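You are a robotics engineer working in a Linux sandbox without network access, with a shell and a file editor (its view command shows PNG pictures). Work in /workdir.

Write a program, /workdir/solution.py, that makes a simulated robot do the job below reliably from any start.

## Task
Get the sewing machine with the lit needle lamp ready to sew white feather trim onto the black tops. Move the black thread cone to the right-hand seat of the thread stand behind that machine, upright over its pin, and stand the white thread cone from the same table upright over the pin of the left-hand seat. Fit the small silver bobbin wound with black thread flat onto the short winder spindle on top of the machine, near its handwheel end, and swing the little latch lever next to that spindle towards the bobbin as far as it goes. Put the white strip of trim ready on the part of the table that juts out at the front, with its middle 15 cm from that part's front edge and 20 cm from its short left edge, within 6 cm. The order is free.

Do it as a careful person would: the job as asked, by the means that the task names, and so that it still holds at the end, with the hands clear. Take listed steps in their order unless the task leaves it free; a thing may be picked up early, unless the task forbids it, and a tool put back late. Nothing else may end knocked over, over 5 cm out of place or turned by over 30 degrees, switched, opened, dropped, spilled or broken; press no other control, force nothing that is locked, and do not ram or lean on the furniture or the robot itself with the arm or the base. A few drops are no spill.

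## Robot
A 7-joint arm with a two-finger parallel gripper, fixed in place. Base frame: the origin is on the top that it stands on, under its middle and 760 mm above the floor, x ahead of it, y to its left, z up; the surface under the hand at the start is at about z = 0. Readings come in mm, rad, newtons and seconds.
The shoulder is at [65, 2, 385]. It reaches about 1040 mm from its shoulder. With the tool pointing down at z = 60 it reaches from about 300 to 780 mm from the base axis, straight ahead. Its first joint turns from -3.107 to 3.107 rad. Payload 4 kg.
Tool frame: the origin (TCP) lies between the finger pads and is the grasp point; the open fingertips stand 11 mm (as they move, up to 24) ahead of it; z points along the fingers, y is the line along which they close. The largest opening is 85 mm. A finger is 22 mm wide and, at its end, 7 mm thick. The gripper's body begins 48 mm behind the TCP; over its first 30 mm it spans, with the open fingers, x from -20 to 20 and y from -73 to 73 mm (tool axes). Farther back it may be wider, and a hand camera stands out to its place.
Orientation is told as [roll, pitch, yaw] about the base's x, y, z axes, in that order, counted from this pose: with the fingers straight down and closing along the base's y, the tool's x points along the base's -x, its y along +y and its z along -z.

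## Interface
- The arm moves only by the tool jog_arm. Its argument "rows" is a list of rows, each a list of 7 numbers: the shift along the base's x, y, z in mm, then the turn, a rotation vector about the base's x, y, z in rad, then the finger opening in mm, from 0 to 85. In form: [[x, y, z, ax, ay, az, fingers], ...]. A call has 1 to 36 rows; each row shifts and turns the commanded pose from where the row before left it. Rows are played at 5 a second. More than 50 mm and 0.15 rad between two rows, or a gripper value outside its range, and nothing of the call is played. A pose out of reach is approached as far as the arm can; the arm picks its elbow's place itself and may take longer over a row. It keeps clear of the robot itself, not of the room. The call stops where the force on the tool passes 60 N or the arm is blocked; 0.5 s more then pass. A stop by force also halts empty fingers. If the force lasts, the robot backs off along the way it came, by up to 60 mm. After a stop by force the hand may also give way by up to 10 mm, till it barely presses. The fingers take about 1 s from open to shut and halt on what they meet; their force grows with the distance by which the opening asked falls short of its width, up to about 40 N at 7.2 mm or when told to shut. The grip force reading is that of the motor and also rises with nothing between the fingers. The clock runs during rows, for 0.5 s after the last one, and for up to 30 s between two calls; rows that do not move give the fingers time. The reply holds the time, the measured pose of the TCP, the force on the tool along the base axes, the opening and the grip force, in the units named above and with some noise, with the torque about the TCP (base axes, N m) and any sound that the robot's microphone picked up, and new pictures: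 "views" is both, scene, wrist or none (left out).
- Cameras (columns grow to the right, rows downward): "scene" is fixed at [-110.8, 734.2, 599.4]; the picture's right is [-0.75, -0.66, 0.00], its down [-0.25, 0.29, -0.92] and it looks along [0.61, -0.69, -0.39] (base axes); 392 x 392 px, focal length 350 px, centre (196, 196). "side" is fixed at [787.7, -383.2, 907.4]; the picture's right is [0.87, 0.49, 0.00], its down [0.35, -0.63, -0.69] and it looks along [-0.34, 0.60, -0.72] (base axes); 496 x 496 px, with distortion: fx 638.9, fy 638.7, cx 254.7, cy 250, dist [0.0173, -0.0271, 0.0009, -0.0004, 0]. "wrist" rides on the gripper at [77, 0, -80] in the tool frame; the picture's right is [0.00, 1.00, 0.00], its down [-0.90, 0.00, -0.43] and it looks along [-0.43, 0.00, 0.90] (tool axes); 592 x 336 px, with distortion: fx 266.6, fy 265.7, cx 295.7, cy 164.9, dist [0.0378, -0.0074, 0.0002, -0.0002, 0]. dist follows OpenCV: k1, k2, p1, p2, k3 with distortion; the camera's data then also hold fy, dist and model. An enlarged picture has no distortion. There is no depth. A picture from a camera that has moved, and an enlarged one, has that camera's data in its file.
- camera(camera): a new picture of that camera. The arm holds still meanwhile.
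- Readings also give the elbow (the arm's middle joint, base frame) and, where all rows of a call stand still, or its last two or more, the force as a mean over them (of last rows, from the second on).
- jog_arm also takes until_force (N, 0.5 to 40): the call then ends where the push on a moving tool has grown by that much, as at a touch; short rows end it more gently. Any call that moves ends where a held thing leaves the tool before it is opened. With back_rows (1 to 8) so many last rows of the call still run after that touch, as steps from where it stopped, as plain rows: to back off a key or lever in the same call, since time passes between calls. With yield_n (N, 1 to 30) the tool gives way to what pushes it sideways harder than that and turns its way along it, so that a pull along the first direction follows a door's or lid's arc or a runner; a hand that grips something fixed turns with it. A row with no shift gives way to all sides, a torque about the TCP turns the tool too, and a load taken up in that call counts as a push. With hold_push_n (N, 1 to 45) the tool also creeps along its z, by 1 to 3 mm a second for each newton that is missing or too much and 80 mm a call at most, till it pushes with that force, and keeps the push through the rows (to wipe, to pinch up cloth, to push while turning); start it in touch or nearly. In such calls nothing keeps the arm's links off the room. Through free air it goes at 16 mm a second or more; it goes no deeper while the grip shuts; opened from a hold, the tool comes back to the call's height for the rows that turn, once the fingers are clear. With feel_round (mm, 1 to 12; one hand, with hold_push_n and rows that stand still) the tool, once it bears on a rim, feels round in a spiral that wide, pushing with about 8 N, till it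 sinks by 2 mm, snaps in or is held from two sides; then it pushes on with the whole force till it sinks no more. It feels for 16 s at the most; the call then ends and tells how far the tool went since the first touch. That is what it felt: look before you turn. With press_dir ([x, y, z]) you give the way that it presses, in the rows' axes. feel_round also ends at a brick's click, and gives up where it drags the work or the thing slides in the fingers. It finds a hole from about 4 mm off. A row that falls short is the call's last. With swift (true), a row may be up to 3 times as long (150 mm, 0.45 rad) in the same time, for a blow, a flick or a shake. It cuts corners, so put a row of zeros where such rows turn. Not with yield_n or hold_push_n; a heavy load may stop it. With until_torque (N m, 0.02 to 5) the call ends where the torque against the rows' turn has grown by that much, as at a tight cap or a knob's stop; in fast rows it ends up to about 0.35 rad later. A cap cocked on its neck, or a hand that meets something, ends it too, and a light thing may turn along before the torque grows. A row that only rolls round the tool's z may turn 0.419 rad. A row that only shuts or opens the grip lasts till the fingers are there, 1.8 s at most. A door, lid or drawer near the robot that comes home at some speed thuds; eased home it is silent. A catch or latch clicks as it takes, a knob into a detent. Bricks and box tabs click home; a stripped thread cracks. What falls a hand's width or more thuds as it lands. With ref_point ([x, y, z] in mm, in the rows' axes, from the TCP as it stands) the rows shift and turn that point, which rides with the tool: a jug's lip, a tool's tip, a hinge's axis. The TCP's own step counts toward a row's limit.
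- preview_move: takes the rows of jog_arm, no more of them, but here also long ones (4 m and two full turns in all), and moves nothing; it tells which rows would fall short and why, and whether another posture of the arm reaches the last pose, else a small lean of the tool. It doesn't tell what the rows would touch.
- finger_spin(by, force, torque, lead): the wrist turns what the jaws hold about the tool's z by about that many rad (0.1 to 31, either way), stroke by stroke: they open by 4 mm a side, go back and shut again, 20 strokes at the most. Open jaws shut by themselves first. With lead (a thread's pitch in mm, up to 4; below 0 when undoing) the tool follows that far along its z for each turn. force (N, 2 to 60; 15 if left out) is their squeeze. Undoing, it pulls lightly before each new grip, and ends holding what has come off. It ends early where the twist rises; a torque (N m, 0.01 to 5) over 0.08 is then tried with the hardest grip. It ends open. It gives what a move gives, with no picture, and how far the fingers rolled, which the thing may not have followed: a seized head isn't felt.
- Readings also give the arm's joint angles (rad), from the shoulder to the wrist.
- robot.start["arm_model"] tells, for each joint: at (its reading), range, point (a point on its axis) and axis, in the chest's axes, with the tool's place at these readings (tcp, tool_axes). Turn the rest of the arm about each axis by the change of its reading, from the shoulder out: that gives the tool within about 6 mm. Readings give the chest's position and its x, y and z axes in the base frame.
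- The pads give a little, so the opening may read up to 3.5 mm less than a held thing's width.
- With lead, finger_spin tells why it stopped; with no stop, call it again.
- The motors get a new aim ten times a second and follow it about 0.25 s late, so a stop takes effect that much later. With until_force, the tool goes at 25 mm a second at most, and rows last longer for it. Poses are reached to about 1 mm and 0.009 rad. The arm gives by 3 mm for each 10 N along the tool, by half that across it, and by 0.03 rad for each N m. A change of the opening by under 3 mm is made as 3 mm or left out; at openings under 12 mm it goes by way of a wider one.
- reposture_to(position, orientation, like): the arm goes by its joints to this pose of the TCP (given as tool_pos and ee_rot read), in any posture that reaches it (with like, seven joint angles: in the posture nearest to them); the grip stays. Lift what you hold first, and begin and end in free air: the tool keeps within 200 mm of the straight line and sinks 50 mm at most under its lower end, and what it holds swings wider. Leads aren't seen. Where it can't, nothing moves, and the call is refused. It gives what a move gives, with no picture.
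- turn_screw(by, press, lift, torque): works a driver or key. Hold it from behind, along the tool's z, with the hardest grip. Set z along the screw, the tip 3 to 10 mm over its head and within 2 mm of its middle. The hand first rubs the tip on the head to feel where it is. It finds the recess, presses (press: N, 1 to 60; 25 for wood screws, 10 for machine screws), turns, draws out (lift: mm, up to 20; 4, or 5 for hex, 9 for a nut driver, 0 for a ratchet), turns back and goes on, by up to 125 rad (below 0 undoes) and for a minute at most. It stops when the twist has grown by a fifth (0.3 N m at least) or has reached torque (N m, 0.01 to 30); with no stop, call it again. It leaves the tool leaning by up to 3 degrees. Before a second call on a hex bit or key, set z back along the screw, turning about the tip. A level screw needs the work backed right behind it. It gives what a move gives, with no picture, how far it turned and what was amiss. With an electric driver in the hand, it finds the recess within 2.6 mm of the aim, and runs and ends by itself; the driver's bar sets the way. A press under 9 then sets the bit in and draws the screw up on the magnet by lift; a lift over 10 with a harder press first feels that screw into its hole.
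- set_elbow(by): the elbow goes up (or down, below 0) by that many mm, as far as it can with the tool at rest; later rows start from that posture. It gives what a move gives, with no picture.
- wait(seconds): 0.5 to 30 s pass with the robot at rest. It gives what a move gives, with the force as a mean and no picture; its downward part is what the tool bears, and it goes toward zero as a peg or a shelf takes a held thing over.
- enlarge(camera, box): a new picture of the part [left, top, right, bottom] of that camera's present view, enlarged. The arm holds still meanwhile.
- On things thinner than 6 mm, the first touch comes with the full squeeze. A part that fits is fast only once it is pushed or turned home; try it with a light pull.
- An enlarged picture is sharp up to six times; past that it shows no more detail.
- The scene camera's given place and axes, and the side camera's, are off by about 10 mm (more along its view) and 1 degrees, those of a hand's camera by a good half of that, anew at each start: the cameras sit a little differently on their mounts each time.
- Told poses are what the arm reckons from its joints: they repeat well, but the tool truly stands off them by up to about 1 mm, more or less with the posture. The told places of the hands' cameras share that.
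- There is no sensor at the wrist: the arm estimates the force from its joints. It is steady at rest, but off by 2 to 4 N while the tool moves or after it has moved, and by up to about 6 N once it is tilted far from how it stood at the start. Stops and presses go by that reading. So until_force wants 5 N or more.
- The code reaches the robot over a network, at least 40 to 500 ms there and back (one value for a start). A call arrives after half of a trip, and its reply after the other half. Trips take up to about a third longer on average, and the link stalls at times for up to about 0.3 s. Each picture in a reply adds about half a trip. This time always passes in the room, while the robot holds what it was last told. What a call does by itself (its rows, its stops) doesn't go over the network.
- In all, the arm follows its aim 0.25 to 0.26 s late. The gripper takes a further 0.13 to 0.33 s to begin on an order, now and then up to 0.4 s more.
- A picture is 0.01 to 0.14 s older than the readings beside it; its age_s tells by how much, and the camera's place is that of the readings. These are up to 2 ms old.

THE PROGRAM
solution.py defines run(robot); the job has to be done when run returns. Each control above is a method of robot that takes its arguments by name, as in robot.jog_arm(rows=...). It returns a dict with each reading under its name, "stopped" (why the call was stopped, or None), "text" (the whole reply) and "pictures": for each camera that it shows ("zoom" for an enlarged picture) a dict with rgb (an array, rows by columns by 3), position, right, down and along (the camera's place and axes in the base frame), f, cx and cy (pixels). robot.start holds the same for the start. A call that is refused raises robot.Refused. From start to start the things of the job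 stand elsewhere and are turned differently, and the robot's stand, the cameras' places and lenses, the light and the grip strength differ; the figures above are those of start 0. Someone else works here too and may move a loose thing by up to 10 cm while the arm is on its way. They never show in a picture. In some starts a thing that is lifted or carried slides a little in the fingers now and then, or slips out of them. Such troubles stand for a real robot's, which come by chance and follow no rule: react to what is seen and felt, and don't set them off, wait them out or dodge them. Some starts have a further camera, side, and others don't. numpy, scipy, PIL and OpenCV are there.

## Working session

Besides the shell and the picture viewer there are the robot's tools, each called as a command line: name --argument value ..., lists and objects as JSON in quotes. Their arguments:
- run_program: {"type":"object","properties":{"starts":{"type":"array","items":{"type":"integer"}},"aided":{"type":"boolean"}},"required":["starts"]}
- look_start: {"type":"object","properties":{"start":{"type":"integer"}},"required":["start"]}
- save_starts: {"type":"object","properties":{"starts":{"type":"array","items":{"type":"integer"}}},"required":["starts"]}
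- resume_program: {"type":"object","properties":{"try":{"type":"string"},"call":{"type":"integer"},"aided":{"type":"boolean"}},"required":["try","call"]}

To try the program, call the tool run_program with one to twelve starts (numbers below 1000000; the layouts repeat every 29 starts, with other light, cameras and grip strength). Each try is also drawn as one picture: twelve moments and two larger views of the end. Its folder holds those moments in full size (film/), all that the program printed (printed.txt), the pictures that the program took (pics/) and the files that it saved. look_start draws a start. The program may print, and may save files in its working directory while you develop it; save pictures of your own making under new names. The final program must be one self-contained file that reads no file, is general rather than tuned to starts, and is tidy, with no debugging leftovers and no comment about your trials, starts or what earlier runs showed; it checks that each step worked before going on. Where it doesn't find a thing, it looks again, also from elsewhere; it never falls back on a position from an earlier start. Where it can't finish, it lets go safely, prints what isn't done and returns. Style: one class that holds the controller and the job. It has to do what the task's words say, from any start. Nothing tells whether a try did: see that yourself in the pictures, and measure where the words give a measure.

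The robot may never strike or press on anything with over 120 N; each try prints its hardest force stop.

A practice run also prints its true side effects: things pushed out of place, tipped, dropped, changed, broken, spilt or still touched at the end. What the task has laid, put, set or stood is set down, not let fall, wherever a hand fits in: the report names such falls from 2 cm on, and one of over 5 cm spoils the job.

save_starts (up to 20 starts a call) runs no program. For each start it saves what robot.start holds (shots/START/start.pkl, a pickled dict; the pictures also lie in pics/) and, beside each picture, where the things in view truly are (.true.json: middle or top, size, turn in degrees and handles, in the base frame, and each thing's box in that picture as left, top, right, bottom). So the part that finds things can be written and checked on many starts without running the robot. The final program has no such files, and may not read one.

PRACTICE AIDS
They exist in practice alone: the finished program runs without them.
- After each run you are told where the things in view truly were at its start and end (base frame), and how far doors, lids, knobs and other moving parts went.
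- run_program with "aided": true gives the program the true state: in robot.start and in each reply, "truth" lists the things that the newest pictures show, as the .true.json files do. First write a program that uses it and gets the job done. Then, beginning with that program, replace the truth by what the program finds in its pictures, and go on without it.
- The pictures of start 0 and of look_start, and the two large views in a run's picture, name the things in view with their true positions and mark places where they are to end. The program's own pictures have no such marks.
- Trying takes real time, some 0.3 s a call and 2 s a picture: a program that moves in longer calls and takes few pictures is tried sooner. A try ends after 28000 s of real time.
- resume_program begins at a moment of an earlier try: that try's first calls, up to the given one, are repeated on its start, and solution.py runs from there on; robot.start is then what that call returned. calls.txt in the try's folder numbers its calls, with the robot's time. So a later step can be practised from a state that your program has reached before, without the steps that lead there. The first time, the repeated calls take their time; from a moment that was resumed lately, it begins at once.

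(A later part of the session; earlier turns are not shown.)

run_program --starts '[26,3,47,50,58,71,79,65,70,33]' --aided true

```text
start 26: the program ran to its end; ended at 293 s after 201 calls; force stops 0; side effects: none; picture: runs/037_start26/film.png
truly, at the start (base frame, mm): thread cone middle [725.0, 32.0, 318.0], turned -135.0 degrees; thread stand second seat top [583.0, -67.0, 260.0], turned -135.0 degrees; thread cone middle [389.0, 245.0, 58.0], turned 58.0 degrees; thread stand first seat top [725.0, 32.0, 260.0], turned -135.0 degrees; bobbin middle [436.0, 336.0, 5.0], turned 30.0 degrees; winder spindle top [647.0, 272.0, 226.0], turned -135.0 degrees; bobbin winder latch middle [629.0, 248.0, 233.0], turned to 0.0 degrees (shut 0.0, open 26.0); feather trim middle [212.0, 141.0, 1.0], its own corners [[114.0, 222.0, 1.0], [296.0, 46.0, 2.0], [315.0, 70.0, 1.0], [137.0, 241.0, 1.0]], 100% lying open; sewing table front strip top [134.0, 120.0, 0.0], turned -135.0 degrees
truly, at the end (base frame, mm): thread cone middle [584.0, -70.0, 318.0], turned -135.0 degrees; thread stand second seat top [583.0, -67.0, 260.0], turned -135.0 degrees; thread cone middle [724.0, 32.0, 318.0], turned 58.0 degrees; thread stand first seat top [725.0, 32.0, 260.0], turned -135.0 degrees; bobbin middle [647.0, 273.0, 231.0], turned 21.0 degrees; winder spindle top [647.0, 272.0, 226.0], turned -135.0 degrees; bobbin winder latch middle [635.0, 251.0, 233.0], turned to 26.0 degrees (shut 0.0, open 26.0); feather trim middle [212.0, 141.0, 1.0], its own corners [[114.0, 222.0, 1.0], [296.0, 46.0, 2.0], [315.0, 70.0, 1.0], [137.0, 241.0, 1.0]], 100% lying open; sewing table front strip top [134.0, 120.0, 0.0], turned -135.0 degrees; feather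 trim middle [366.0, 100.0, 1.0], its own corners [[445.0, 204.0, 1.0], [262.0, 22.0, 1.0], [282.0, -1.0, 1.0], [467.0, 185.0, 1.0]], 100% lying open; handwheel middle [547.0, 172.0, 150.0], turned to 0.0 degrees (shut 0.0, open 360.0); cut sleeve panel middle [250.0, -159.0, 1.0], its own corners [[218.0, -33.0, 1.0], [126.0, -126.0, 1.0], [239.0, -259.0, 1.0], [352.0, -157.0, 1.0]], 100% lying open; lint brush middle [451.0, -87.0, 6.0], turned -127.0 degrees; power switch middle [561.0, 277.0, 176.0], turned to 14.0 degrees (shut -14.0, open 14.0); reverse lever middle [552.0, 297.0, 56.0], turned to -0.0 degrees (shut 0.0, open 24.0); bobbin tray middle [559.0, 50.0, 7.0], turned -135.0 degrees
truly, parts that move: bobbin winder latch turns from 0 (shut) to 26 (open) degrees: 0 at the start, 0 to 26 on the way, 26 at the end; power switch turns from -14 (shut) to 14 (open) degrees: 14 at the start, 14 to 14 on the way, 14 at the end; handwheel turns from 0 (shut) to 360 (open) degrees: 0 at the start, 0 to 0 on the way, 0 at the end; winder spindle turns from 0 (shut) to 360 (open) degrees: 0 at the start, 0 to 10.7 on the way, 10.7 at the end; needle lamp button slides from 0 (shut) to 3 (open) mm: -0 at the start, -0 to -0 on the way, -0 at the end; sew button slides from 0 (shut) to 3 (open) mm: -0 at the start, -0 to -0 on the way, -0 at the end; stitch length dial turns from -90 (shut) to 90 (open) degrees: 0 at the start, 0 to 0 on the way, 0 at the end; pre-tension knob turns from 0 (shut) to 180 (open) degrees: 90 at the start, 90 to 90 on the way, 90 at the end
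the trim: it is no longer where it was
the trim: it is no longer where it was
the trim: it is no longer where it was
the trim: it is no longer where it was
the trim: it is no longer where it was
Not done: the trim.
 293.4 mount [-7.   2.5 18.8] [ 0.1  0.  -0.2] winder [646.  271.8 226.7] seats {'right': [582.0, -67.8, 260.4], 'left': [723.4, 31.7, 260.8]} cpu 7

start 3: the program ran to its end; ended at 268 s after 177 calls; force stops 0; side effects: none; picture: runs/037_start3/film.png
truly, at the start (base frame, mm): thread cone middle [760.0, 67.0, 318.0], turned -135.0 degrees; thread stand second seat top [619.0, -32.0, 260.0], turned -135.0 degrees; thread cone middle [329.0, 369.0, 58.0], turned -154.0 degrees; thread stand first seat top [760.0, 67.0, 260.0], turned -135.0 degrees; bobbin middle [531.0, 361.0, 5.0], turned -138.0 degrees; winder spindle top [682.0, 308.0, 226.0], turned -135.0 degrees; bobbin winder latch middle [664.0, 283.0, 233.0], turned to 0.0 degrees (shut 0.0, open 26.0); feather trim middle [247.0, 177.0, 1.0], its own corners [[149.0, 257.0, 1.0], [332.0, 82.0, 2.0], [350.0, 106.0, 1.0], [172.0, 276.0, 1.0]], 100% lying open; sewing table front strip top [170.0, 156.0, 0.0], turned -135.0 degrees
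truly, at the end (base frame, mm): thread cone middle [622.0, -34.0, 318.0], turned -137.0 degrees; thread stand second seat top [619.0, -32.0, 260.0], turned -135.0 degrees; thread cone middle [759.0, 67.0, 318.0], turned -155.0 degrees; thread stand first seat top [760.0, 67.0, 260.0], turned -135.0 degrees; bobbin middle [682.0, 307.0, 231.0], turned -156.0 degrees; winder spindle top [682.0, 308.0, 226.0], turned -135.0 degrees; bobbin winder latch middle [670.0, 286.0, 233.0], turned to 26.0 degrees (shut 0.0, open 26.0); feather trim middle [483.0, 447.0, 1.0], its own corners [[402.0, 355.0, 1.0], [575.0, 527.0, 1.0], [551.0, 546.0, 1.0], [385.0, 379.0, 1.0]], 100% lying open; sewing table front strip top [170.0, 156.0, 0.0], turned -135.0 degrees; power switch middle [596.0, 312.0, 176.0], turned to 14.0 degrees (shut -14.0, open 14.0); needle lamp button middle [621.0, 335.0, 176.0], slid to -0.0 (shut 0.0, open 3.0); sew button middle [641.0, 356.0, 176.0], slid to -0.0 (shut 0.0, open 3.0); winder spindle middle [682.0, 308.0, 225.0], turned to 16.4 degrees (shut 0.0, open 360.0); handwheel middle [582.0, 207.0, 150.0], turned to 0.0 degrees (shut 0.0, open 360.0); stitch length dial middle [617.0, 331.0, 98.0], turned to 0.0 degrees (shut -90.0, open 90.0); reverse lever middle [588.0, 332.0, 56.0], turned to -0.0 degrees (shut 0.0, open 24.0)
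truly, parts that move: bobbin winder latch turns from 0 (shut) to 26 (open) degrees: 0 at the start, 0 to 26 on the way, 26 at the end; handwheel turns from 0 (shut) to 360 (open) degrees: 0 at the start, 0 to 0 on the way, 0 at the end; power switch turns from -14 (shut) to 14 (open) degrees: 14 at the start, 14 to 14 on the way, 14 at the end; winder spindle turns from 0 (shut) to 360 (open) degrees: 0 at the start, 0 to 16.4 on the way, 16.4 at the end; needle lamp button slides from 0 (shut) to 3 (open) mm: -0 at the start, -0 to -0 on the way, -0 at the end; sew button slides from 0 (shut) to 3 (open) mm: -0 at the start, -0 to -0 on the way, -0 at the end; stitch length dial turns from -90 (shut) to 90 (open) degrees: 0 at the start, 0 to 0 on the way, 0 at the end; pre-tension knob turns from 0 (shut) to 180 (open) degrees: 90 at the start, 90 to 90 on the way, 90 at the end
the white cone: the cone is no longer where it was
The machine is ready.
 267.5 mount [ 5.  -1.7 -8.1] [ 0.2 -0.6  0.1] winder [681.7 307.6 226. ] seats {'right': [617.9, -32.0, 259.7], 'left': [759.3, 67.4, 260.4]} cpu 6

start 47: the program ran to its end; ended at 294 s after 154 calls; force stops 0; side effects: none; picture: runs/037_start47/film.png
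truly, at the start (base frame, mm): thread cone middle [760.0, 67.0, 318.0], turned -135.0 degrees; thread stand second seat top [619.0, -32.0, 260.0], turned -135.0 degrees; thread cone middle [344.0, 366.0, 58.0], turned 64.0 degrees; thread stand first seat top [760.0, 67.0, 260.0], turned -135.0 degrees; bobbin middle [429.0, 432.0, 5.0], turned -141.0 degrees; winder spindle top [682.0, 308.0, 226.0], turned -135.0 degrees; bobbin winder latch middle [664.0, 283.0, 233.0], turned to 0.0 degrees (shut 0.0, open 26.0); feather trim middle [248.0, 177.0, 1.0], its own corners [[149.0, 257.0, 1.0], [332.0, 82.0, 2.0], [350.0, 105.0, 1.0], [172.0, 276.0, 1.0]], 100% lying open; sewing table front strip top [170.0, 156.0, 0.0], turned -135.0 degrees
truly, at the end (base frame, mm): thread cone middle [621.0, -34.0, 318.0], turned -134.0 degrees; thread stand second seat top [619.0, -32.0, 260.0], turned -135.0 degrees; thread cone middle [762.0, 68.0, 318.0], turned 64.0 degrees; thread stand first seat top [760.0, 67.0, 260.0], turned -135.0 degrees; bobbin middle [683.0, 308.0, 231.0], turned -142.0 degrees; winder spindle top [682.0, 308.0, 226.0], turned -135.0 degrees; bobbin winder latch middle [670.0, 286.0, 233.0], turned to 26.0 degrees (shut 0.0, open 26.0); feather trim middle [484.0, 447.0, 1.0], its own corners [[406.0, 355.0, 1.0], [573.0, 528.0, 1.0], [549.0, 546.0, 1.0], [388.0, 379.0, 1.0]], 100% lying open; sewing table front strip top [170.0, 156.0, 0.0], turned -135.0 degrees; power switch middle [596.0, 312.0, 176.0], turned to 14.0 degrees (shut -14.0, open 14.0); needle lamp button middle [621.0, 335.0, 176.0], slid to -0.0 (shut 0.0, open 3.0); sew button middle [641.0, 356.0, 176.0], slid to -0.0 (shut 0.0, open 3.0); winder spindle middle [682.0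, 308.0, 225.0], turned to 0.2 degrees (shut 0.0, open 360.0); handwheel middle [582.0, 207.0, 150.0], turned to 0.0 degrees (shut 0.0, open 360.0); stitch length dial middle [617.0, 331.0, 98.0], turned to 0.0 degrees (shut -90.0, open 90.0); reverse lever middle [588.0, 332.0, 56.0], turned to -0.0 degrees (shut 0.0, open 24.0)
truly, parts that move: bobbin winder latch turns from 0 (shut) to 26 (open) degrees: 0 at the start, 0 to 26 on the way, 26 at the end; handwheel turns from 0 (shut) to 360 (open) degrees: 0 at the start, 0 to 0 on the way, 0 at the end; power switch turns from -14 (shut) to 14 (open) degrees: 14 at the start, 14 to 14 on the way, 14 at the end; winder spindle turns from 0 (shut) to 360 (open) degrees: 0 at the start, 0 to 0.2 on the way, 0.2 at the end; sew button slides from 0 (shut) to 3 (open) mm: -0 at the start, -0 to -0 on the way, -0 at the end; needle lamp button slides from 0 (shut) to 3 (open) mm: -0 at the start, -0 to -0 on the way, -0 at the end; stitch length dial turns from -90 (shut) to 90 (open) degrees: 0 at the start, 0 to 0 on the way, 0 at the end; pre-tension knob turns from 0 (shut) to 180 (open) degrees: 90 at the start, 90 to 90 on the way, 90 at the end
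The machine is ready.
 293.3 mount [ 2.4 -4.6  1.4] [ 0.  -0.1 -0. ] winder [682.9 309.4 227.6] seats {'right': [619.5, -30.4, 260.8], 'left': [760.3, 69.2, 261.5]} cpu 6

start 50: the program ran to its end; ended at 238 s after 157 calls; force stops 0; side effects: none; picture: runs/037_start50/film.png
truly, at the start (base frame, mm): thread cone middle [725.0, 32.0, 318.0], turned -135.0 degrees; thread stand second seat top [583.0, -67.0, 260.0], turned -135.0 degrees; thread cone middle [377.0, 285.0, 58.0], turned 149.0 degrees; thread stand first seat top [725.0, 32.0, 260.0], turned -135.0 degrees; bobbin middle [467.0, 347.0, 5.0], turned -36.0 degrees; winder spindle top [647.0, 272.0, 226.0], turned -135.0 degrees; bobbin winder latch middle [629.0, 248.0, 233.0], turned to 0.0 degrees (shut 0.0, open 26.0); feather trim middle [212.0, 141.0, 1.0], its own corners [[114.0, 222.0, 1.0], [296.0, 46.0, 2.0], [315.0, 70.0, 1.0], [137.0, 241.0, 1.0]], 100% lying open; sewing table front strip top [134.0, 120.0, 0.0], turned -135.0 degrees; handwheel middle [547.0, 172.0, 150.0], turned to 0.0 degrees (shut 0.0, open 360.0); power switch middle [561.0, 277.0, 176.0], turned to 14.0 degrees (shut -14.0, open 14.0); winder spindle middle [647.0, 272.0, 225.0], turned to 0.0 degrees (shut 0.0, open 360.0)
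truly, at the end (base frame, mm): thread cone middle [585.0, -68.0, 318.0], turned -135.0 degrees; thread stand second seat top [583.0, -67.0, 260.0], turned -135.0 degrees; thread cone middle [726.0, 32.0, 318.0], turned 149.0 degrees; thread stand first seat top [725.0, 32.0, 260.0], turned -135.0 degrees; bobbin middle [647.0, 273.0, 231.0], turned -31.0 degrees; winder spindle top [647.0, 272.0, 226.0], turned -135.0 degrees; bobbin winder latch middle [635.0, 251.0, 233.0], turned to 26.0 degrees (shut 0.0, open 26.0); feather trim middle [456.0, 409.0, 1.0], its own corners [[380.0, 308.0, 1.0], [549.0, 494.0, 1.0], [525.0, 512.0, 1.0], [360.0, 330.0, 1.0]], 100% lying open; sewing table front strip top [134.0, 120.0, 0.0], turned -135.0 degrees; sew button middle [606.0, 321.0, 176.0], slid to -0.0 (shut 0.0, open 3.0); needle lamp button middle [585.0, 300.0, 176.0], slid to -0.0 (shut 0.0, open 3.0); power switch middle [561.0, 277.0, 176.0], turned to 14.0 degrees (shut -14.0, open 14.0); winder spindle middle [647.0, 272.0, 225.0], turned to -84.9 degrees (shut 0.0, open 360.0); stitch length dial middle [582.0, 295.0, 98.0], turned to 0.0 degrees (shut -90.0, open 90.0); pre-tension knob middle [760.0, 462.0, 188.0], turned to 90.0 degrees (shut 0.0, open 180.0); handwheel middle [547.0, 172.0, 150.0], turned to 0.0 degrees (shut 0.0, open 360.0)
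truly, parts that move: bobbin winder latch turns from 0 (shut) to 26 (open) degrees: 0 at the start, 0 to 26 on the way, 26 at the end; handwheel turns from 0 (shut) to 360 (open) degrees: 0 at the start, 0 to 0 on the way, 0 at the end; power switch turns from -14 (shut) to 14 (open) degrees: 14 at the start, 14 to 14 on the way, 14 at the end; winder spindle turns from 0 (shut) to 360 (open) degrees: 0 at the start, -85 to 3.4 on the way, -84.9 at the end; needle lamp button slides from 0 (shut) to 3 (open) mm: -0 at the start, -0 to -0 on the way, -0 at the end; sew button slides from 0 (shut) to 3 (open) mm: -0 at the start, -0 to -0 on the way, -0 at the end; stitch length dial turns from -90 (shut) to 90 (open) degrees: 0 at the start, 0 to 0 on the way, 0 at the end; pre-tension knob turns from 0 (shut) to 180 (open) degrees: 90 at the start, 90 to 90 on the way, 90 at the end
The machine is ready.
 238.2 mount [-1.   3.2 -2.4] [-0.1 -0.1  0.2] winder [647.8 272.8 226.8] seats {'right': [584.1, -66.7, 260.8], 'left': [725.8, 32.5, 260.3]} cpu 6

start 58: the program ran to its end; ended at 268 s after 157 calls; force stops 0; side effects: none; picture: runs/037_start58/film.png
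truly, at the start (base frame, mm): thread cone middle [725.0, 32.0, 318.0], turned -135.0 degrees; thread stand second seat top [583.0, -67.0, 260.0], turned -135.0 degrees; thread cone middle [310.0, 304.0, 58.0], turned 16.0 degrees; thread stand first seat top [725.0, 32.0, 260.0], turned -135.0 degrees; bobbin middle [371.0, 415.0, 5.0], turned -126.0 degrees; winder spindle top [647.0, 272.0, 226.0], turned -135.0 degrees; bobbin winder latch middle [629.0, 248.0, 233.0], turned to 0.0 degrees (shut 0.0, open 26.0); feather trim middle [212.0, 141.0, 1.0], its own corners [[114.0, 222.0, 1.0], [296.0, 46.0, 2.0], [315.0, 70.0, 1.0], [137.0, 241.0, 1.0]], 100% lying open; sewing table front strip top [134.0, 120.0, 0.0], turned -135.0 degrees
truly, at the end (base frame, mm): thread cone middle [584.0, -67.0, 318.0], turned -135.0 degrees; thread stand second seat top [583.0, -67.0, 260.0], turned -135.0 degrees; thread cone middle [727.0, 31.0, 318.0], turned 16.0 degrees; thread stand first seat top [725.0, 32.0, 260.0], turned -135.0 degrees; bobbin middle [647.0, 272.0, 231.0], turned -112.0 degrees; winder spindle top [647.0, 272.0, 226.0], turned -135.0 degrees; bobbin winder latch middle [635.0, 251.0, 233.0], turned to 26.0 degrees (shut 0.0, open 26.0); feather trim middle [440.0, 406.0, 1.0], its own corners [[356.0, 313.0, 1.0], [534.0, 489.0, 1.0], [509.0, 507.0, 1.0], [338.0, 337.0, 1.0]], 100% lying open; sewing table front strip top [134.0, 120.0, 0.0], turned -135.0 degrees; sew button middle [606.0, 321.0, 176.0], slid to -0.0 (shut 0.0, open 3.0); needle lamp button middle [585.0, 300.0, 176.0], slid to -0.0 (shut 0.0, open 3.0); power switch middle [561.0, 277.0, 176.0], turned to 14.0 degrees (shut -14.0, open 14.0); winder spindle middle [647.0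, 272.0, 225.0], turned to 46.5 degrees (shut 0.0, open 360.0); stitch length dial middle [582.0, 295.0, 98.0], turned to 0.0 degrees (shut -90.0, open 90.0); pre-tension knob middle [760.0, 462.0, 188.0], turned to 90.0 degrees (shut 0.0, open 180.0); handwheel middle [547.0, 172.0, 150.0], turned to 0.0 degrees (shut 0.0, open 360.0)
truly, parts that move: bobbin winder latch turns from 0 (shut) to 26 (open) degrees: 0 at the start, 0 to 26 on the way, 26 at the end; power switch turns from -14 (shut) to 14 (open) degrees: 14 at the start, 14 to 14 on the way, 14 at the end; winder spindle turns from 0 (shut) to 360 (open) degrees: 0 at the start, 0 to 46.5 on the way, 46.5 at the end; needle lamp button slides from 0 (shut) to 3 (open) mm: -0 at the start, -0 to -0 on the way, -0 at the end; handwheel turns from 0 (shut) to 360 (open) degrees: 0 at the start, 0 to 0 on the way, 0 at the end; sew button slides from 0 (shut) to 3 (open) mm: -0 at the start, -0 to -0 on the way, -0 at the end; stitch length dial turns from -90 (shut) to 90 (open) degrees: 0 at the start, 0 to 0 on the way, 0 at the end; reverse lever turns from 0 (shut) to 24 (open) degrees: -0 at the start, -0 to -0 on the way, -0 at the end
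The machine is ready.
 267.3 mount [4.9 1.  1.1] [-0.4  0.3  0.2] winder [647.1 273.1 226.3] seats {'right': [583.6, -66.5, 259.9], 'left': [725.4, 32.3, 259.3]} cpu 6

start 71: the program ran to its end; ended at 295 s after 207 calls; force stops 0; side effects: none; picture: runs/037_start71/film.png
truly, at the start (base frame, mm): thread cone middle [760.0, 67.0, 318.0], turned -135.0 degrees; thread stand second seat top [619.0, -32.0, 260.0], turned -135.0 degrees; thread cone middle [407.0, 343.0, 58.0], turned 3.0 degrees; thread stand first seat top [760.0, 67.0, 260.0], turned -135.0 degrees; bobbin middle [493.0, 391.0, 5.0], turned 124.0 degrees; winder spindle top [682.0, 308.0, 226.0], turned -135.0 degrees; bobbin winder latch middle [664.0, 283.0, 233.0], turned to 0.0 degrees (shut 0.0, open 26.0); feather trim middle [247.0, 177.0, 1.0], its own corners [[149.0, 257.0, 1.0], [332.0, 82.0, 2.0], [350.0, 106.0, 1.0], [172.0, 276.0, 1.0]], 100% lying open; sewing table front strip top [170.0, 156.0, 0.0], turned -135.0 degrees
truly, at the end (base frame, mm): thread cone middle [618.0, -33.0, 318.0], turned -135.0 degrees; thread stand second seat top [619.0, -32.0, 260.0], turned -135.0 degrees; thread cone middle [761.0, 65.0, 318.0], turned 3.0 degrees; thread stand first seat top [760.0, 67.0, 260.0], turned -135.0 degrees; bobbin middle [682.0, 308.0, 231.0], turned -113.0 degrees; winder spindle top [682.0, 308.0, 226.0], turned -135.0 degrees; bobbin winder latch middle [670.0, 286.0, 233.0], turned to 26.0 degrees (shut 0.0, open 26.0); feather trim middle [478.0, 445.0, 1.0], its own corners [[399.0, 347.0, 1.0], [570.0, 530.0, 1.0], [546.0, 548.0, 1.0], [380.0, 370.0, 1.0]], 100% lying open; sewing table front strip top [170.0, 156.0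, 0.0], turned -135.0 degrees; power switch middle [596.0, 312.0, 176.0], turned to 14.0 degrees (shut -14.0, open 14.0); needle lamp button middle [621.0, 335.0, 176.0], slid to -0.0 (shut 0.0, open 3.0); sew button middle [641.0, 356.0, 176.0], slid to -0.0 (shut 0.0, open 3.0); winder spindle middle [682.0, 308.0, 225.0], turned to -0.1 degrees (shut 0.0, open 360.0); handwheel middle [582.0, 207.0, 150.0], turned to 0.0 degrees (shut 0.0, open 360.0); stitch length dial middle [617.0, 331.0, 98.0], turned to 0.0 degrees (shut -90.0, open 90.0); reverse lever middle [588.0, 332.0, 56.0], turned to -0.0 degrees (shut 0.0, open 24.0)
truly, parts that move: bobbin winder latch turns from 0 (shut) to 26 (open) degrees: 0 at the start, 0 to 26 on the way, 26 at the end; handwheel turns from 0 (shut) to 360 (open) degrees: 0 at the start, 0 to 0 on the way, 0 at the end; power switch turns from -14 (shut) to 14 (open) degrees: 14 at the start, 14 to 14 on the way, 14 at the end; winder spindle turns from 0 (shut) to 360 (open) degrees: 0 at the start, -0.1 to 0 on the way, -0.1 at the end; sew button slides from 0 (shut) to 3 (open) mm: -0 at the start, -0 to -0 on the way, -0 at the end; needle lamp button slides from 0 (shut) to 3 (open) mm: -0 at the start, -0 to -0 on the way, -0 at the end; stitch length dial turns from -90 (shut) to 90 (open) degrees: 0 at the start, 0 to 0 on the way, 0 at the end; reverse lever turns from 0 (shut) to 24 (open) degrees: -0 at the start, -0 to -0 on the way, -0 at the end
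the bobbin: it slipped out of the fingers
The machine is ready.
 295.2 mount [ 0.6  2.3 -0.8] [-0.   0.1 -0.2] winder [681.  307.5 226.5] seats {'right': [616.7, -32.5, 259.7], 'left': [758.2, 66.9, 260.0]} cpu 7

start 79: the program ran to its end; ended at 254 s after 186 calls; force stops 0; side effects: none; picture: runs/037_start79/film.png
truly, at the start (base frame, mm): thread cone middle [725.0, 32.0, 318.0], turned -135.0 degrees; thread stand second seat top [583.0, -67.0, 260.0], turned -135.0 degrees; thread cone middle [377.0, 285.0, 58.0], turned 149.0 degrees; thread stand first seat top [725.0, 32.0, 260.0], turned -135.0 degrees; bobbin middle [467.0, 347.0, 5.0], turned -36.0 degrees; winder spindle top [647.0, 272.0, 226.0], turned -135.0 degrees; bobbin winder latch middle [629.0, 248.0, 233.0], turned to 0.0 degrees (shut 0.0, open 26.0); feather trim middle [212.0, 141.0, 1.0], its own corners [[114.0, 222.0, 1.0], [296.0, 46.0, 2.0], [315.0, 70.0, 1.0], [137.0, 241.0, 1.0]], 100% lying open; sewing table front strip top [134.0, 120.0, 0.0], turned -135.0 degrees
truly, at the end (base frame, mm): thread cone middle [582.0, -68.0, 318.0], turned -135.0 degrees; thread stand second seat top [583.0, -67.0, 260.0], turned -135.0 degrees; thread cone middle [726.0, 29.0, 318.0], turned 150.0 degrees; thread stand first seat top [725.0, 32.0, 260.0], turned -135.0 degrees; bobbin middle [647.0, 272.0, 231.0], turned -22.0 degrees; winder spindle top [647.0, 272.0, 226.0], turned -135.0 degrees; bobbin winder latch middle [635.0, 251.0, 233.0], turned to 26.0 degrees (shut 0.0, open 26.0); feather trim middle [443.0, 414.0, 1.0], its own corners [[365.0, 322.0, 1.0], [531.0, 497.0, 1.0], [506.0, 514.0, 1.0], [347.0, 346.0, 1.0]], 100% lying open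; sewing table front strip top [134.0, 120.0, 0.0], turned -135.0 degrees; sew button middle [606.0, 321.0, 176.0], slid to -0.0 (shut 0.0, open 3.0); needle lamp button middle [585.0, 300.0, 176.0], slid to -0.0 (shut 0.0, open 3.0); power switch middle [561.0, 277.0, 176.0], turned to 14.0 degrees (shut -14.0, open 14.0); winder spindle middle [647.0, 272.0, 225.0], turned to 16.0 degrees (shut 0.0, open 360.0); stitch length dial middle [582.0, 295.0, 98.0], turned to 0.0 degrees (shut -90.0, open 90.0); pre-tension knob middle [760.0, 462.0, 188.0], turned to 90.0 degrees (shut 0.0, open 180.0); handwheel middle [547.0, 172.0, 150.0], turned to 0.0 degrees (shut 0.0, open 360.0)
truly, parts that move: bobbin winder latch turns from 0 (shut) to 26 (open) degrees: 0 at the start, 0 to 26 on the way, 26 at the end; handwheel turns from 0 (shut) to 360 (open) degrees: 0 at the start, 0 to 0 on the way, 0 at the end; power switch turns from -14 (shut) to 14 (open) degrees: 14 at the start, 14 to 14 on the way, 14 at the end; winder spindle turns from 0 (shut) to 360 (open) degrees: 0 at the start, 0 to 16 on the way, 16 at the end; needle lamp button slides from 0 (shut) to 3 (open) mm: -0 at the start, -0 to -0 on the way, -0 at the end; sew button slides from 0 (shut) to 3 (open) mm: -0 at the start, -0 to -0 on the way, -0 at the end; stitch length dial turns from -90 (shut) to 90 (open) degrees: 0 at the start, 0 to 0 on the way, 0 at the end; reverse lever turns from 0 (shut) to 24 (open) degrees: -0 at the start, -0 to -0 on the way, -0 at the end
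the bobbin: it slipped out of the fingers
The machine is ready.
 253.9 mount [ 7.8 -2.2 -3.3] [ 0.2  0.1 -0.2] winder [645.8 272.7 226.9] seats {'right': [581.8, -67.2, 259.7], 'left': [723.3, 32.1, 260.1]} cpu 6

start 65: the program ran to its end; ended at 278 s after 164 calls; force stops 0; side effects: none; picture: runs/037_start65/film.png
truly, at the start (base frame, mm): thread cone middle [725.0, 32.0, 318.0], turned -135.0 degrees; thread stand second seat top [583.0, -67.0, 260.0], turned -135.0 degrees; thread cone middle [361.0, 337.0, 58.0], turned 49.0 degrees; thread stand first seat top [725.0, 32.0, 260.0], turned -135.0 degrees; bobbin middle [446.0, 318.0, 5.0], turned -64.0 degrees; winder spindle top [647.0, 272.0, 226.0], turned -135.0 degrees; bobbin winder latch middle [629.0, 248.0, 233.0], turned to 0.0 degrees (shut 0.0, open 26.0); feather trim middle [212.0, 141.0, 1.0], its own corners [[114.0, 222.0, 1.0], [296.0, 46.0, 2.0], [315.0, 70.0, 1.0], [137.0, 241.0, 1.0]], 100% lying open; sewing table front strip top [134.0, 120.0, 0.0], turned -135.0 degrees
truly, at the end (base frame, mm): thread cone middle [586.0, -69.0, 318.0], turned -134.0 degrees; thread stand second seat top [583.0, -67.0, 260.0], turned -135.0 degrees; thread cone middle [728.0, 29.0, 318.0], turned 51.0 degrees; thread stand first seat top [725.0, 32.0, 260.0], turned -135.0 degrees; bobbin middle [647.0, 273.0, 231.0], turned -68.0 degrees; winder spindle top [647.0, 272.0, 226.0], turned -135.0 degrees; bobbin winder latch middle [635.0, 251.0, 233.0], turned to 26.0 degrees (shut 0.0, open 26.0); feather trim middle [449.0, 407.0, 1.0], its own corners [[423.0, 285.0, 1.0], [496.0, 524.0, 1.0], [467.0, 529.0, 1.0], [395.0, 297.0, 1.0]], 100% lying open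; sewing table front strip top [134.0, 120.0, 0.0], turned -135.0 degrees; sew button middle [606.0, 321.0, 176.0], slid to -0.0 (shut 0.0, open 3.0); needle lamp button middle [585.0, 300.0, 176.0], slid to -0.0 (shut 0.0, open 3.0); power switch middle [561.0, 277.0, 176.0], turned to 14.0 degrees (shut -14.0, open 14.0); winder spindle middle [647.0, 272.0, 225.0], turned to -615.7 degrees (shut 0.0, open 360.0); stitch length dial middle [582.0, 295.0, 98.0], turned to 0.0 degrees (shut -90.0, open 90.0); pre-tension knob middle [760.0, 462.0, 188.0], turned to 90.0 degrees (shut 0.0, open 180.0); handwheel middle [547.0, 172.0, 150.0], turned to 0.0 degrees (shut 0.0, open 360.0)
truly, parts that move: bobbin winder latch turns from 0 (shut) to 26 (open) degrees: 0 at the start, 0 to 26 on the way, 26 at the end; power switch turns from -14 (shut) to 14 (open) degrees: 14 at the start, 14 to 14 on the way, 14 at the end; winder spindle turns from 0 (shut) to 360 (open) degrees: 0 at the start, -615.7 to 0 on the way, -615.7 at the end; handwheel turns from 0 (shut) to 360 (open) degrees: 0 at the start, 0 to 0 on the way, 0 at the end; needle lamp button slides from 0 (shut) to 3 (open) mm: -0 at the start, -0 to -0 on the way, -0 at the end; sew button slides from 0 (shut) to 3 (open) mm: -0 at the start, -0 to -0 on the way, -0 at the end; stitch length dial turns from -90 (shut) to 90 (open) degrees: 0 at the start, 0 to 0 on the way, 0 at the end; pre-tension knob turns from 0 (shut) to 180 (open) degrees: 90 at the start, 90 to 90 on the way, 90 at the end
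The machine is ready.
 277.9 mount [-0.2  2.6 -6. ] [-0.2 -0.2 -0.3] winder [646.9 273.7 225.6] seats {'right': [583.8, -66.6, 259.2], 'left': [725.2, 33.4, 259.4]} cpu 6

start 70: the program ran to its end; ended at 333 s after 218 calls; force stops 0; side effects: none; picture: runs/037_start70/film.png
truly, at the start (base frame, mm): thread cone middle [689.0, -3.0, 318.0], turned -135.0 degrees; thread stand second seat top [548.0, -102.0, 260.0], turned -135.0 degrees; thread cone middle [242.0, 315.0, 58.0], turned -76.0 degrees; thread stand first seat top [689.0, -3.0, 260.0], turned -135.0 degrees; bobbin middle [356.0, 363.0, 5.0], turned 18.0 degrees; winder spindle top [612.0, 237.0, 226.0], turned -135.0 degrees; bobbin winder latch middle [593.0, 212.0, 233.0], turned to 0.0 degrees (shut 0.0, open 26.0); feather trim middle [177.0, 106.0, 1.0], its own corners [[78.0, 186.0, 1.0], [261.0, 11.0, 2.0], [279.0, 35.0, 1.0], [101.0, 206.0, 1.0]], 100% lying open; sewing table front strip top [99.0, 85.0, 0.0], turned -135.0 degrees; winder spindle middle [612.0, 237.0, 225.0], turned to 0.0 degrees (shut 0.0, open 360.0); handwheel middle [511.0, 137.0, 150.0], turned to 0.0 degrees (shut 0.0, open 360.0); power switch middle [525.0, 242.0, 176.0], turned to 14.0 degrees (shut -14.0, open 14.0); needle lamp button middle [550.0, 265.0, 176.0], slid to -0.0 (shut 0.0, open 3.0); sew button middle [570.0, 285.0, 176.0], slid to -0.0 (shut 0.0, open 3.0); stitch length dial middle [546.0, 260.0, 98.0], turned to 0.0 degrees (shut -90.0, open 90.0)
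truly, at the end (base frame, mm): thread cone middle [550.0, -105.0, 318.0], turned -135.0 degrees; thread stand second seat top [548.0, -102.0, 260.0], turned -135.0 degrees; thread cone middle [691.0, -5.0, 318.0], turned -76.0 degrees; thread stand first seat top [689.0, -3.0, 260.0], turned -135.0 degrees; bobbin middle [612.0, 237.0, 231.0], turned 24.0 degrees; winder spindle top [612.0, 237.0, 226.0], turned -135.0 degrees; bobbin winder latch middle [600.0, 215.0, 233.0], turned to 26.0 degrees (shut 0.0, open 26.0); feather trim middle [182.0, 101.0, 1.0], its own corners [[86.0, 184.0, 1.0], [266.0, 6.0, 2.0], [283.0, 30.0, 2.0], [109.0, 202.0, 1.0]], 100% lying open; sewing table front strip top [99.0, 85.0, 0.0], turned -135.0 degrees; feather trim middle [331.0, 65.0, 1.0], its own corners [[409.0, 169.0, 1.0], [227.0, -13.0, 1.0], [247.0, -36.0, 1.0], [432.0, 149.0, 1.0]], 100% lying open; handwheel middle [511.0, 137.0, 150.0], turned to 0.0 degrees (shut 0.0, open 360.0); cut sleeve panel middle [215.0, -194.0, 1.0], its own corners [[182.0, -69.0, 1.0], [90.0, -162.0, 1.0], [204.0, -295.0, 1.0], [317.0, -192.0, 1.0]], 100% lying open; lint brush middle [415.0, -122.0, 6.0], turned -127.0 degrees; bobbin tray middle [523.0, 14.0, 7.0], turned -135.0 degrees; reverse lever middle [517.0, 262.0, 56.0], turned to -0.0 degrees (shut 0.0, open 24.0); power switch middle [525.0, 242.0, 176.0], turned to 14.0 degrees (shut -14.0, open 14.0)
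truly, parts that move: bobbin winder latch turns from 0 (shut) to 26 (open) degrees: 0 at the start, 0 to 26 on the way, 26 at the end; winder spindle turns from 0 (shut) to 360 (open) degrees: 0 at the start, 0 to 4.4 on the way, 4.4 at the end; handwheel turns from 0 (shut) to 360 (open) degrees: 0 at the start, 0 to 0 on the way, 0 at the end; power switch turns from -14 (shut) to 14 (open) degrees: 14 at the start, 14 to 14 on the way, 14 at the end; needle lamp button slides from 0 (shut) to 3 (open) mm: -0 at the start, -0 to -0 on the way, -0 at the end; sew button slides from 0 (shut) to 3 (open) mm: -0 at the start, -0 to -0 on the way, -0 at the end; stitch length dial turns from -90 (shut) to 90 (open) degrees: 0 at the start, 0 to 0 on the way, 0 at the end; reverse lever turns from 0 (shut) to 24 (open) degrees: -0 at the start, -0 to -0 on the way, -0 at the end
the black cone: it slipped out of the fingers
the trim: it is no longer where it was
the trim: the fingers shut to 0.0 mm
the trim: the fingers shut to 0.0 mm
the trim: it is no longer where it was
the trim: the fingers shut to 0.0 mm
Not done: the trim.
 332.5 mount [  0.4  -1.3 -10.8] [ 0.4 -0.  -0.2] winder [612.4 236.7 226.3] seats {'right': [548.6, -103.4, 259.7], 'left': [691.3, -4.8, 258.3]} cpu 7

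start 33: the program ran to its end; ended at 338 s after 254 calls; force stops 0; side effects: none; picture: runs/037_start33/film.png
truly, at the start (base frame, mm): thread cone middle [725.0, 32.0, 318.0], turned -135.0 degrees; thread stand second seat top [583.0, -67.0, 260.0], turned -135.0 degrees; thread cone middle [349.0, 339.0, 58.0], turned -93.0 degrees; thread stand first seat top [725.0, 32.0, 260.0], turned -135.0 degrees; bobbin middle [432.0, 387.0, 5.0], turned -128.0 degrees; winder spindle top [647.0, 272.0, 226.0], turned -135.0 degrees; bobbin winder latch middle [629.0, 248.0, 233.0], turned to 0.0 degrees (shut 0.0, open 26.0); feather trim middle [212.0, 141.0, 1.0], its own corners [[114.0, 222.0, 1.0], [296.0, 46.0, 2.0], [315.0, 70.0, 1.0], [137.0, 241.0, 1.0]], 100% lying open; sewing table front strip top [134.0, 120.0, 0.0], turned -135.0 degrees
truly, at the end (base frame, mm): thread cone middle [583.0, -70.0, 318.0], turned -136.0 degrees; thread stand second seat top [583.0, -67.0, 260.0], turned -135.0 degrees; thread cone middle [723.0, 32.0, 318.0], turned -93.0 degrees; thread stand first seat top [725.0, 32.0, 260.0], turned -135.0 degrees; bobbin middle [637.0, 284.0, 230.0], turned -117.0 degrees; winder spindle top [647.0, 272.0, 226.0], turned -135.0 degrees; bobbin winder latch middle [635.0, 251.0, 233.0], turned to 26.0 degrees (shut 0.0, open 26.0); feather trim middle [443.0, 411.0, 1.0], its own corners [[361.0, 317.0, 1.0], [533.0, 495.0, 1.0], [508.0, 512.0, 1.0], [344.0, 342.0, 1.0]], 100% lying open; sewing table front strip top [134.0, 120.0, 0.0], turned -135.0 degrees; sew button middle [606.0, 321.0, 176.0], slid to -0.0 (shut 0.0, open 3.0); needle lamp button middle [585.0, 300.0, 176.0], slid to -0.0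 (shut 0.0, open 3.0); power switch middle [561.0, 277.0, 176.0], turned to 14.0 degrees (shut -14.0, open 14.0); winder spindle middle [647.0, 272.0, 225.0], turned to -62.2 degrees (shut 0.0, open 360.0); stitch length dial middle [582.0, 295.0, 98.0], turned to 0.0 degrees (shut -90.0, open 90.0); pre-tension knob middle [760.0, 462.0, 188.0], turned to 90.0 degrees (shut 0.0, open 180.0); handwheel middle [547.0, 172.0, 150.0], turned to 0.0 degrees (shut 0.0, open 360.0)
truly, parts that move: bobbin winder latch turns from 0 (shut) to 26 (open) degrees: 0 at the start, 0 to 26 on the way, 26 at the end; power switch turns from -14 (shut) to 14 (open) degrees: 14 at the start, 14 to 14 on the way, 14 at the end; winder spindle turns from 0 (shut) to 360 (open) degrees: 0 at the start, -62.2 to 4.6 on the way, -62.2 at the end; needle lamp button slides from 0 (shut) to 3 (open) mm: -0 at the start, -0 to -0 on the way, -0 at the end; handwheel turns from 0 (shut) to 360 (open) degrees: 0 at the start, 0 to 0 on the way, 0 at the end; sew button slides from 0 (shut) to 3 (open) mm: -0 at the start, -0 to -0 on the way, -0 at the end; stitch length dial turns from -90 (shut) to 90 (open) degrees: 0 at the start, 0 to 0 on the way, 0 at the end; reverse lever turns from 0 (shut) to 24 (open) degrees: -0 at the start, -0 to -0 on the way, -0 at the end
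the bobbin: not yet as it should be
the bobbin: it is not to be seen
the bobbin: the fingers shut to 0.0 mm
the bobbin: it is not to be seen
the bobbin: it is not to be seen
Not done: the bobbin.
 337.4 mount [  0.4   6.4 -12.7] [-0.5  0.2 -0.4] winder [645.6 271.6 226.3] seats {'right': [580.4, -67.3, 261.0], 'left': [723.0, 30.7, 259.5]} cpu 10
```

```bash
cd /workdir && cat dev/lg.py dev/pv.py | head -40; grep -n "trim\|PIC" runs/037_start26/log.txt | tail -60 | cut -c1-210
```

```text
import sys,glob,re
# compact view of a run's log: lg.py RUN [t0 t1] [all]
r=glob.glob(f'/workdir/runs/{sys.argv[1]}*')[0]; t0,t1=(float(sys.argv[2]),float(sys.argv[3])) if len(sys.argv)>3 else (0,1e9)
for l in open(r+'/log.txt'):
    t=float(l.split()[0])
    if t0<=t<=t1 and ('all' in sys.argv or not re.search(r' \. .*(move|travel|fingers) \[[^]]*\] w [\d.]+\s*q',l)): print(re.sub(r'\.0\b','',re.sub(' +',' ',l.rstrip())).replace('stopped in row','STOP').replace('the force on the tool changed by as much as was ask','force')[:230])
import sys,pickle,cv2,numpy as np,glob
# usage: pv.py run cols scale idx...
r=glob.glob(f'/workdir/runs/{sys.argv[1]}*')[0]; L=pickle.load(open(r+'/log.pkl','rb')); cols=int(sys.argv[2]); sc=float(sys.argv[3]); idx=[]
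for a in sys.argv[4:]:
    if '-' in a: x,y=a.split('-'); idx+=list(range(int(x),min(int(y)+1,len(L))))
    else: idx.append(int(a))
w,h=int(592*sc),int(336*sc); M=np.zeros(((len(idx)+cols-1)//cols*h,cols*w,3),np.uint8)
for k,i in enumerate(idx):
    im=cv2.resize(np.ascontiguousarray(L[i]['pic']['rgb'][...,::-1]),(w,h),interpolation=cv2.INTER_AREA); cv2.putText(im,f"{i} {L[i]['tag']}",(4,14),0,0.45,(0,255,255),1); M[k//cols*h:k//cols*h+h,k%cols*w:k%cols*w+w]=im
cv2.imwrite('/workdir/dev/a.png',M)
105: 104.8 PIC 28 look_at_cone
107: 106.1 PIC 29 look_at_cone
111: 108.1 PIC 30 pick_cone
122: 134.0 PIC 31 look_at_cone
124: 135.2 PIC 32 look_at_cone
128: 138.0 PIC 33 look_from_each
130: 138.0 PIC 34 look_for_bobbin
133: 138.0 PIC 35 look_for_bobbin
136: 138.0 PIC 36 look_for_bobbin
139: 138.0 PIC 37 look_for_bobbin
142: 138.0 PIC 38 look_for_bobbin
146: 141.2 PIC 39 look_from_each
147: 141.2 PIC 40 look_for_bobbin
152: 145.6 PIC 41 pick_bobbin
156: 147.9 PIC 42 pick_bobbin
163: 154.0 PIC 43 bobbin_in_hand
169: 160.8 PIC 44 bobbin_in_hand
178: 172.9 PIC 45 bobbin_is_fitted
183: 179.8 PIC 46 find_latch
196: 205.7 PIC 47 find_latch
200: 211.8 PIC 48 look_from_each
202: 213.8 PIC 49 look_from_each
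203: 213.8 = trim_in {'middle': [207.55, 140.61, 0.0], 'yaw': 135.78, 'length': 250.43, 'whiteness': 1.35}
204: 213.8 = trim_in {'middle': [204.87, 142.89, 0.0], 'yaw': 135.77, 'length': 242.02, 'whiteness': 1.34}
205: 218.3   . pinch_trim travel [214.1, 145.9, 338.5] w 84.8     q 0.9 0.2 0.2 2.0 -0.0 1.4 0.1
207: 221.2   . pinch_trim move [213.6, 147.5, 66.8] w 84.8    [('feathe', [212.0, 141.0, 1.0], None)] q 0.8 0.8 0.1 2.3 -0.2 0.4 0.2
208: 221.2 PIC 50 pinch_trim
209: 221.2 = trim_in None
215: 230.0 PIC 51 look_from_each
217: 231.9 PIC 52 look_from_each
218: 231.9 = trim_in {'middle': [208.0, 140.99, 0.0], 'yaw': 135.76, 'length': 250.46, 'whiteness': 1.32}
219: 231.9 = trim_in {'middle': [208.16, 140.0, 0.0], 'yaw': 135.82, 'length': 250.39, 'whiteness': 1.33}
220: 235.7   . pinch_trim travel [215.0, 147.8, 339.9] w 85.2     q 1.2 0.2 0.5 2.0 -0.0 1.4 0.1
222: 238.5   . pinch_trim move [214.4, 147.2, 67.3] w 85.2    [('feathe', [212.0, 141.0, 1.0], None)] q 0.9 0.8 0.2 2.3 -0.3 0.5 0.4
223: 238.5 PIC 53 pinch_trim
224: 238.5 = trim_in None
230: 248.1 PIC 54 look_from_each
232: 249.4 PIC 55 look_from_each
233: 249.4 = trim_in {'middle': [208.21, 140.19, 0.0], 'yaw': 135.81, 'length': 250.43, 'whiteness': 1.32}
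234: 249.4 = trim_in {'middle': [207.86, 140.98, 0.0], 'yaw': 135.82, 'length': 251.79, 'whiteness': 1.34}
235: 253.3   . pinch_trim travel [214.3, 146.2, 339.1] w 84.8     q 1.4 0.2 0.7 2.0 -0.1 1.4 0.2
237: 256.1   . pinch_trim move [213.6, 147.9, 66.5] w 84.8    [('feathe', [212.0, 141.0, 1.0], None)] q 1.1 0.9 0.4 2.3 -0.6 0.5 0.6
238: 256.1 PIC 56 pinch_trim
239: 256.1 = trim_in None
245: 264.8 PIC 57 look_from_each
247: 266.2 PIC 58 look_from_each
248: 266.2 = trim_in {'middle': [208.38, 140.44, 0.0], 'yaw': 135.91, 'length': 250.4, 'whiteness': 1.31}
249: 266.2 = trim_in {'middle': [207.84, 139.96, 0.0], 'yaw': 135.8, 'length': 251.74, 'whiteness': 1.33}
250: 269.9   . pinch_trim travel [213.8, 146.3, 340.0] w 84.8     q 1.6 0.2 1.0 2.0 -0.1 1.4 0.2
252: 272.7   . pinch_trim move [214.1, 145.8, 66.5] w 84.8    [('feathe', [212.0, 141.0, 1.0], None)] q 1.1 0.9 0.5 2.3 -0.7 0.6 0.7
253: 272.7 PIC 59 pinch_trim
254: 272.7 = trim_in None
260: 281.4 PIC 60 look_from_each
262: 282.7 PIC 61 look_from_each
263: 282.7 = trim_in {'middle': [208.46, 140.07, 0.0], 'yaw': 135.85, 'length': 250.44, 'whiteness': 1.32}
264: 282.7 = trim_in {'middle': [208.48, 139.32, 0.0], 'yaw': 135.89, 'length': 250.35, 'whiteness': 1.33}
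265: 286.9   . pinch_trim travel [215.0, 147.5, 340.9] w 85.2     q 1.6 0.2 0.9 2.0 -0.1 1.4 0.2
267: 289.7   . pinch_trim move [215.3, 146.3, 66.2] w 84.8    [('feathe', [212.0, 141.0, 1.0], None)] q 1.1 0.9 0.5 2.3 -0.7 0.6 0.7
268: 289.7 PIC 62 pinch_trim
269: 289.7 = trim_in None
```

```bash
cd /workdir && python dev/pv.py 037_start26 2 1.0 48 50 53 62 && cp dev/a.png dev/b.png; grep -n "PIC.*pinch_trim" runs/037_start70/log.txt; python dev/lg.py 037_start70 235 300 | cut -c1-200
```

```text
205: 221.2 PIC 49 pinch_trim
220: 238.8 PIC 52 pinch_trim
240: 268.6 PIC 55 pinch_trim
260: 299.9 PIC 58 pinch_trim
275: 319.0 PIC 61 pinch_trim
 238.8 . pinch_trim move [195.8, 103, 65] w 85.2 [('feathe', [177, 106, 1], None)] q 0.8 0.9 0.1 2.2 -0.1 0.6 0.2
 238.8 PIC 52 pinch_trim
 238.8 = trim_in {'middle': [184.24, 110.07, 0], 'yaw': 144.1, 'length': 254.04, 'whiteness': 1.29}
 241.1 . pinch_trim fingers [195.8, 103.1, 65.1] w 29.6 [('feathe', [177, 106, 1], None)] q 0.8 0.9 0.1 2.2 -0.1 0.6 0.2
 242 . pinch_trim move [193.4, 120.1, 37.8] w 29.6 [('feathe', [177, 106, 1], None)] q 0.8 1 0.1 2.1 -0.1 0.6 0.1
 244.6 . pinch_trim touch [193.8, 119.4, 25.4] w 29.6 STOP 10: force [('feathe', [177, 106, 1], None)] q 0.8 1 0.1 2.1 -0.1 0.5 0.1
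 246.8 . pinch_trim brush [194.2, 119.9, 25.6] w 0 [('feathe', [177, 106, 1], None)] q 0.8 1 0.1 2.1 -0.1 0.6 0.1
 247.8 . grasp fingers [194.2, 119.9, 25.6] w 0 [('feathe', [177, 106, 1], None)] q 0.8 1 0.1 2.1 -0.1 0.6 0.1
 249.7 . clear_hand fingers [194.3, 120.3, 26.3] w 12.1 [('feathe', [177, 106, 1], None)] q 0.8 1 0.1 2.1 -0.1 0.6 0.1
 251.3 . _run_code clear_hand [193.4, 119, 104.2] w 12.1 [('feathe', [177, 106, 1], None)] q 0.8 0.8 0.1 2.2 -0.1 0.7 0.1
 253.5 . clear_hand fingers [193.7, 119.4, 104] w 84.8 [('feathe', [177, 106, 1], None)] q 0.8 0.8 0.1 2.2 -0.1 0.7 0.1
 259.6 PIC 53 look_from_each
 261.6 PIC 54 look_from_each
 261.6 = trim_in {'middle': [190.56, 89.66, 0], 'yaw': 136.56, 'length': 209.07, 'whiteness': 1.31}
 261.6 = trim_in {'middle': [185.83, 94.11, 0], 'yaw': 136.34, 'length': 220.62, 'whiteness': 1.33}
 268.6 . pinch_trim move [194.2, 103.9, 64.8] w 84.8 [('feathe', [177, 106, 1], None)] q 0.9 0.9 0.2 2.2 -0.1 0.6 0.2
 268.6 PIC 55 pinch_trim
 268.6 = trim_in {'middle': [182.72, 106.72, 0], 'yaw': 144.32, 'length': 253.94, 'whiteness': 1.28}
 270.8 . pinch_trim fingers [194.2, 103.9, 65.1] w 30.4 [('feathe', [177, 106, 1], None)] q 0.9 0.9 0.2 2.2 -0.1 0.6 0.2
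 272.4 . pinch_trim move [193, 116.9, 37.4] w 30.4 [('feathe', [177, 106, 1], None)] q 0.9 1 0.1 2.2 -0.2 0.6 0.2
 274.8 . pinch_trim touch [192.6, 116.3, 25.6] w 30.4 STOP 9: forcee [('feathe', [177, 106, 1], None)] q 0.9 1 0.1 2.2 -0.2 0.5 0.2
 277.6 . pinch_trim brush [192.5, 116.3, 25.8] w 0 [('feathe', [182, 101, 1], None)] q 0.9 1 0.1 2.1 -0.2 0.6 0.2
 278.7 . grasp fingers [192.5, 116.3, 25.8] w 0 [('feathe', [182, 101, 1], None)] q 0.9 1 0.1 2.1 -0.2 0.6 0.2
 280.3 . clear_hand fingers [193, 116.2, 26.1] w 11.6 [('feathe', [182, 101, 1], None)] q 0.9 1 0.1 2.1 -0.2 0.6 0.2
 281.9 . _run_code clear_hand [192.1, 116.4, 105.2] w 12.1 [('feathe', [182, 101, 1], None)] q 0.9 0.8 0.2 2.2 -0.1 0.7 0.2
 284.1 . clear_hand fingers [192.1, 116.4, 104.9] w 84.8 [('feathe', [182, 101, 1], None)] q 0.9 0.8 0.2 2.2 -0.1 0.7 0.2
 290.4 PIC 56 look_from_each
 292.4 PIC 57 look_from_each
 292.4 = trim_in {'middle': [191.13, 87.63, 0], 'yaw': 135.87, 'length': 217.72, 'whiteness': 1.3}
 292.4 = trim_in {'middle': [185.93, 91.85, 0], 'yaw': 135.36, 'length': 231.87, 'whiteness': 1.33}
 299.9 . pinch_trim move [195.2, 100.4, 64.5] w 84.8 [('feathe', [182, 101, 1], None)] q 0.8 0.9 0.1 2.2 -0.1 0.6 0.2
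 299.9 PIC 58 pinch_trim
 299.9 = trim_in None
```

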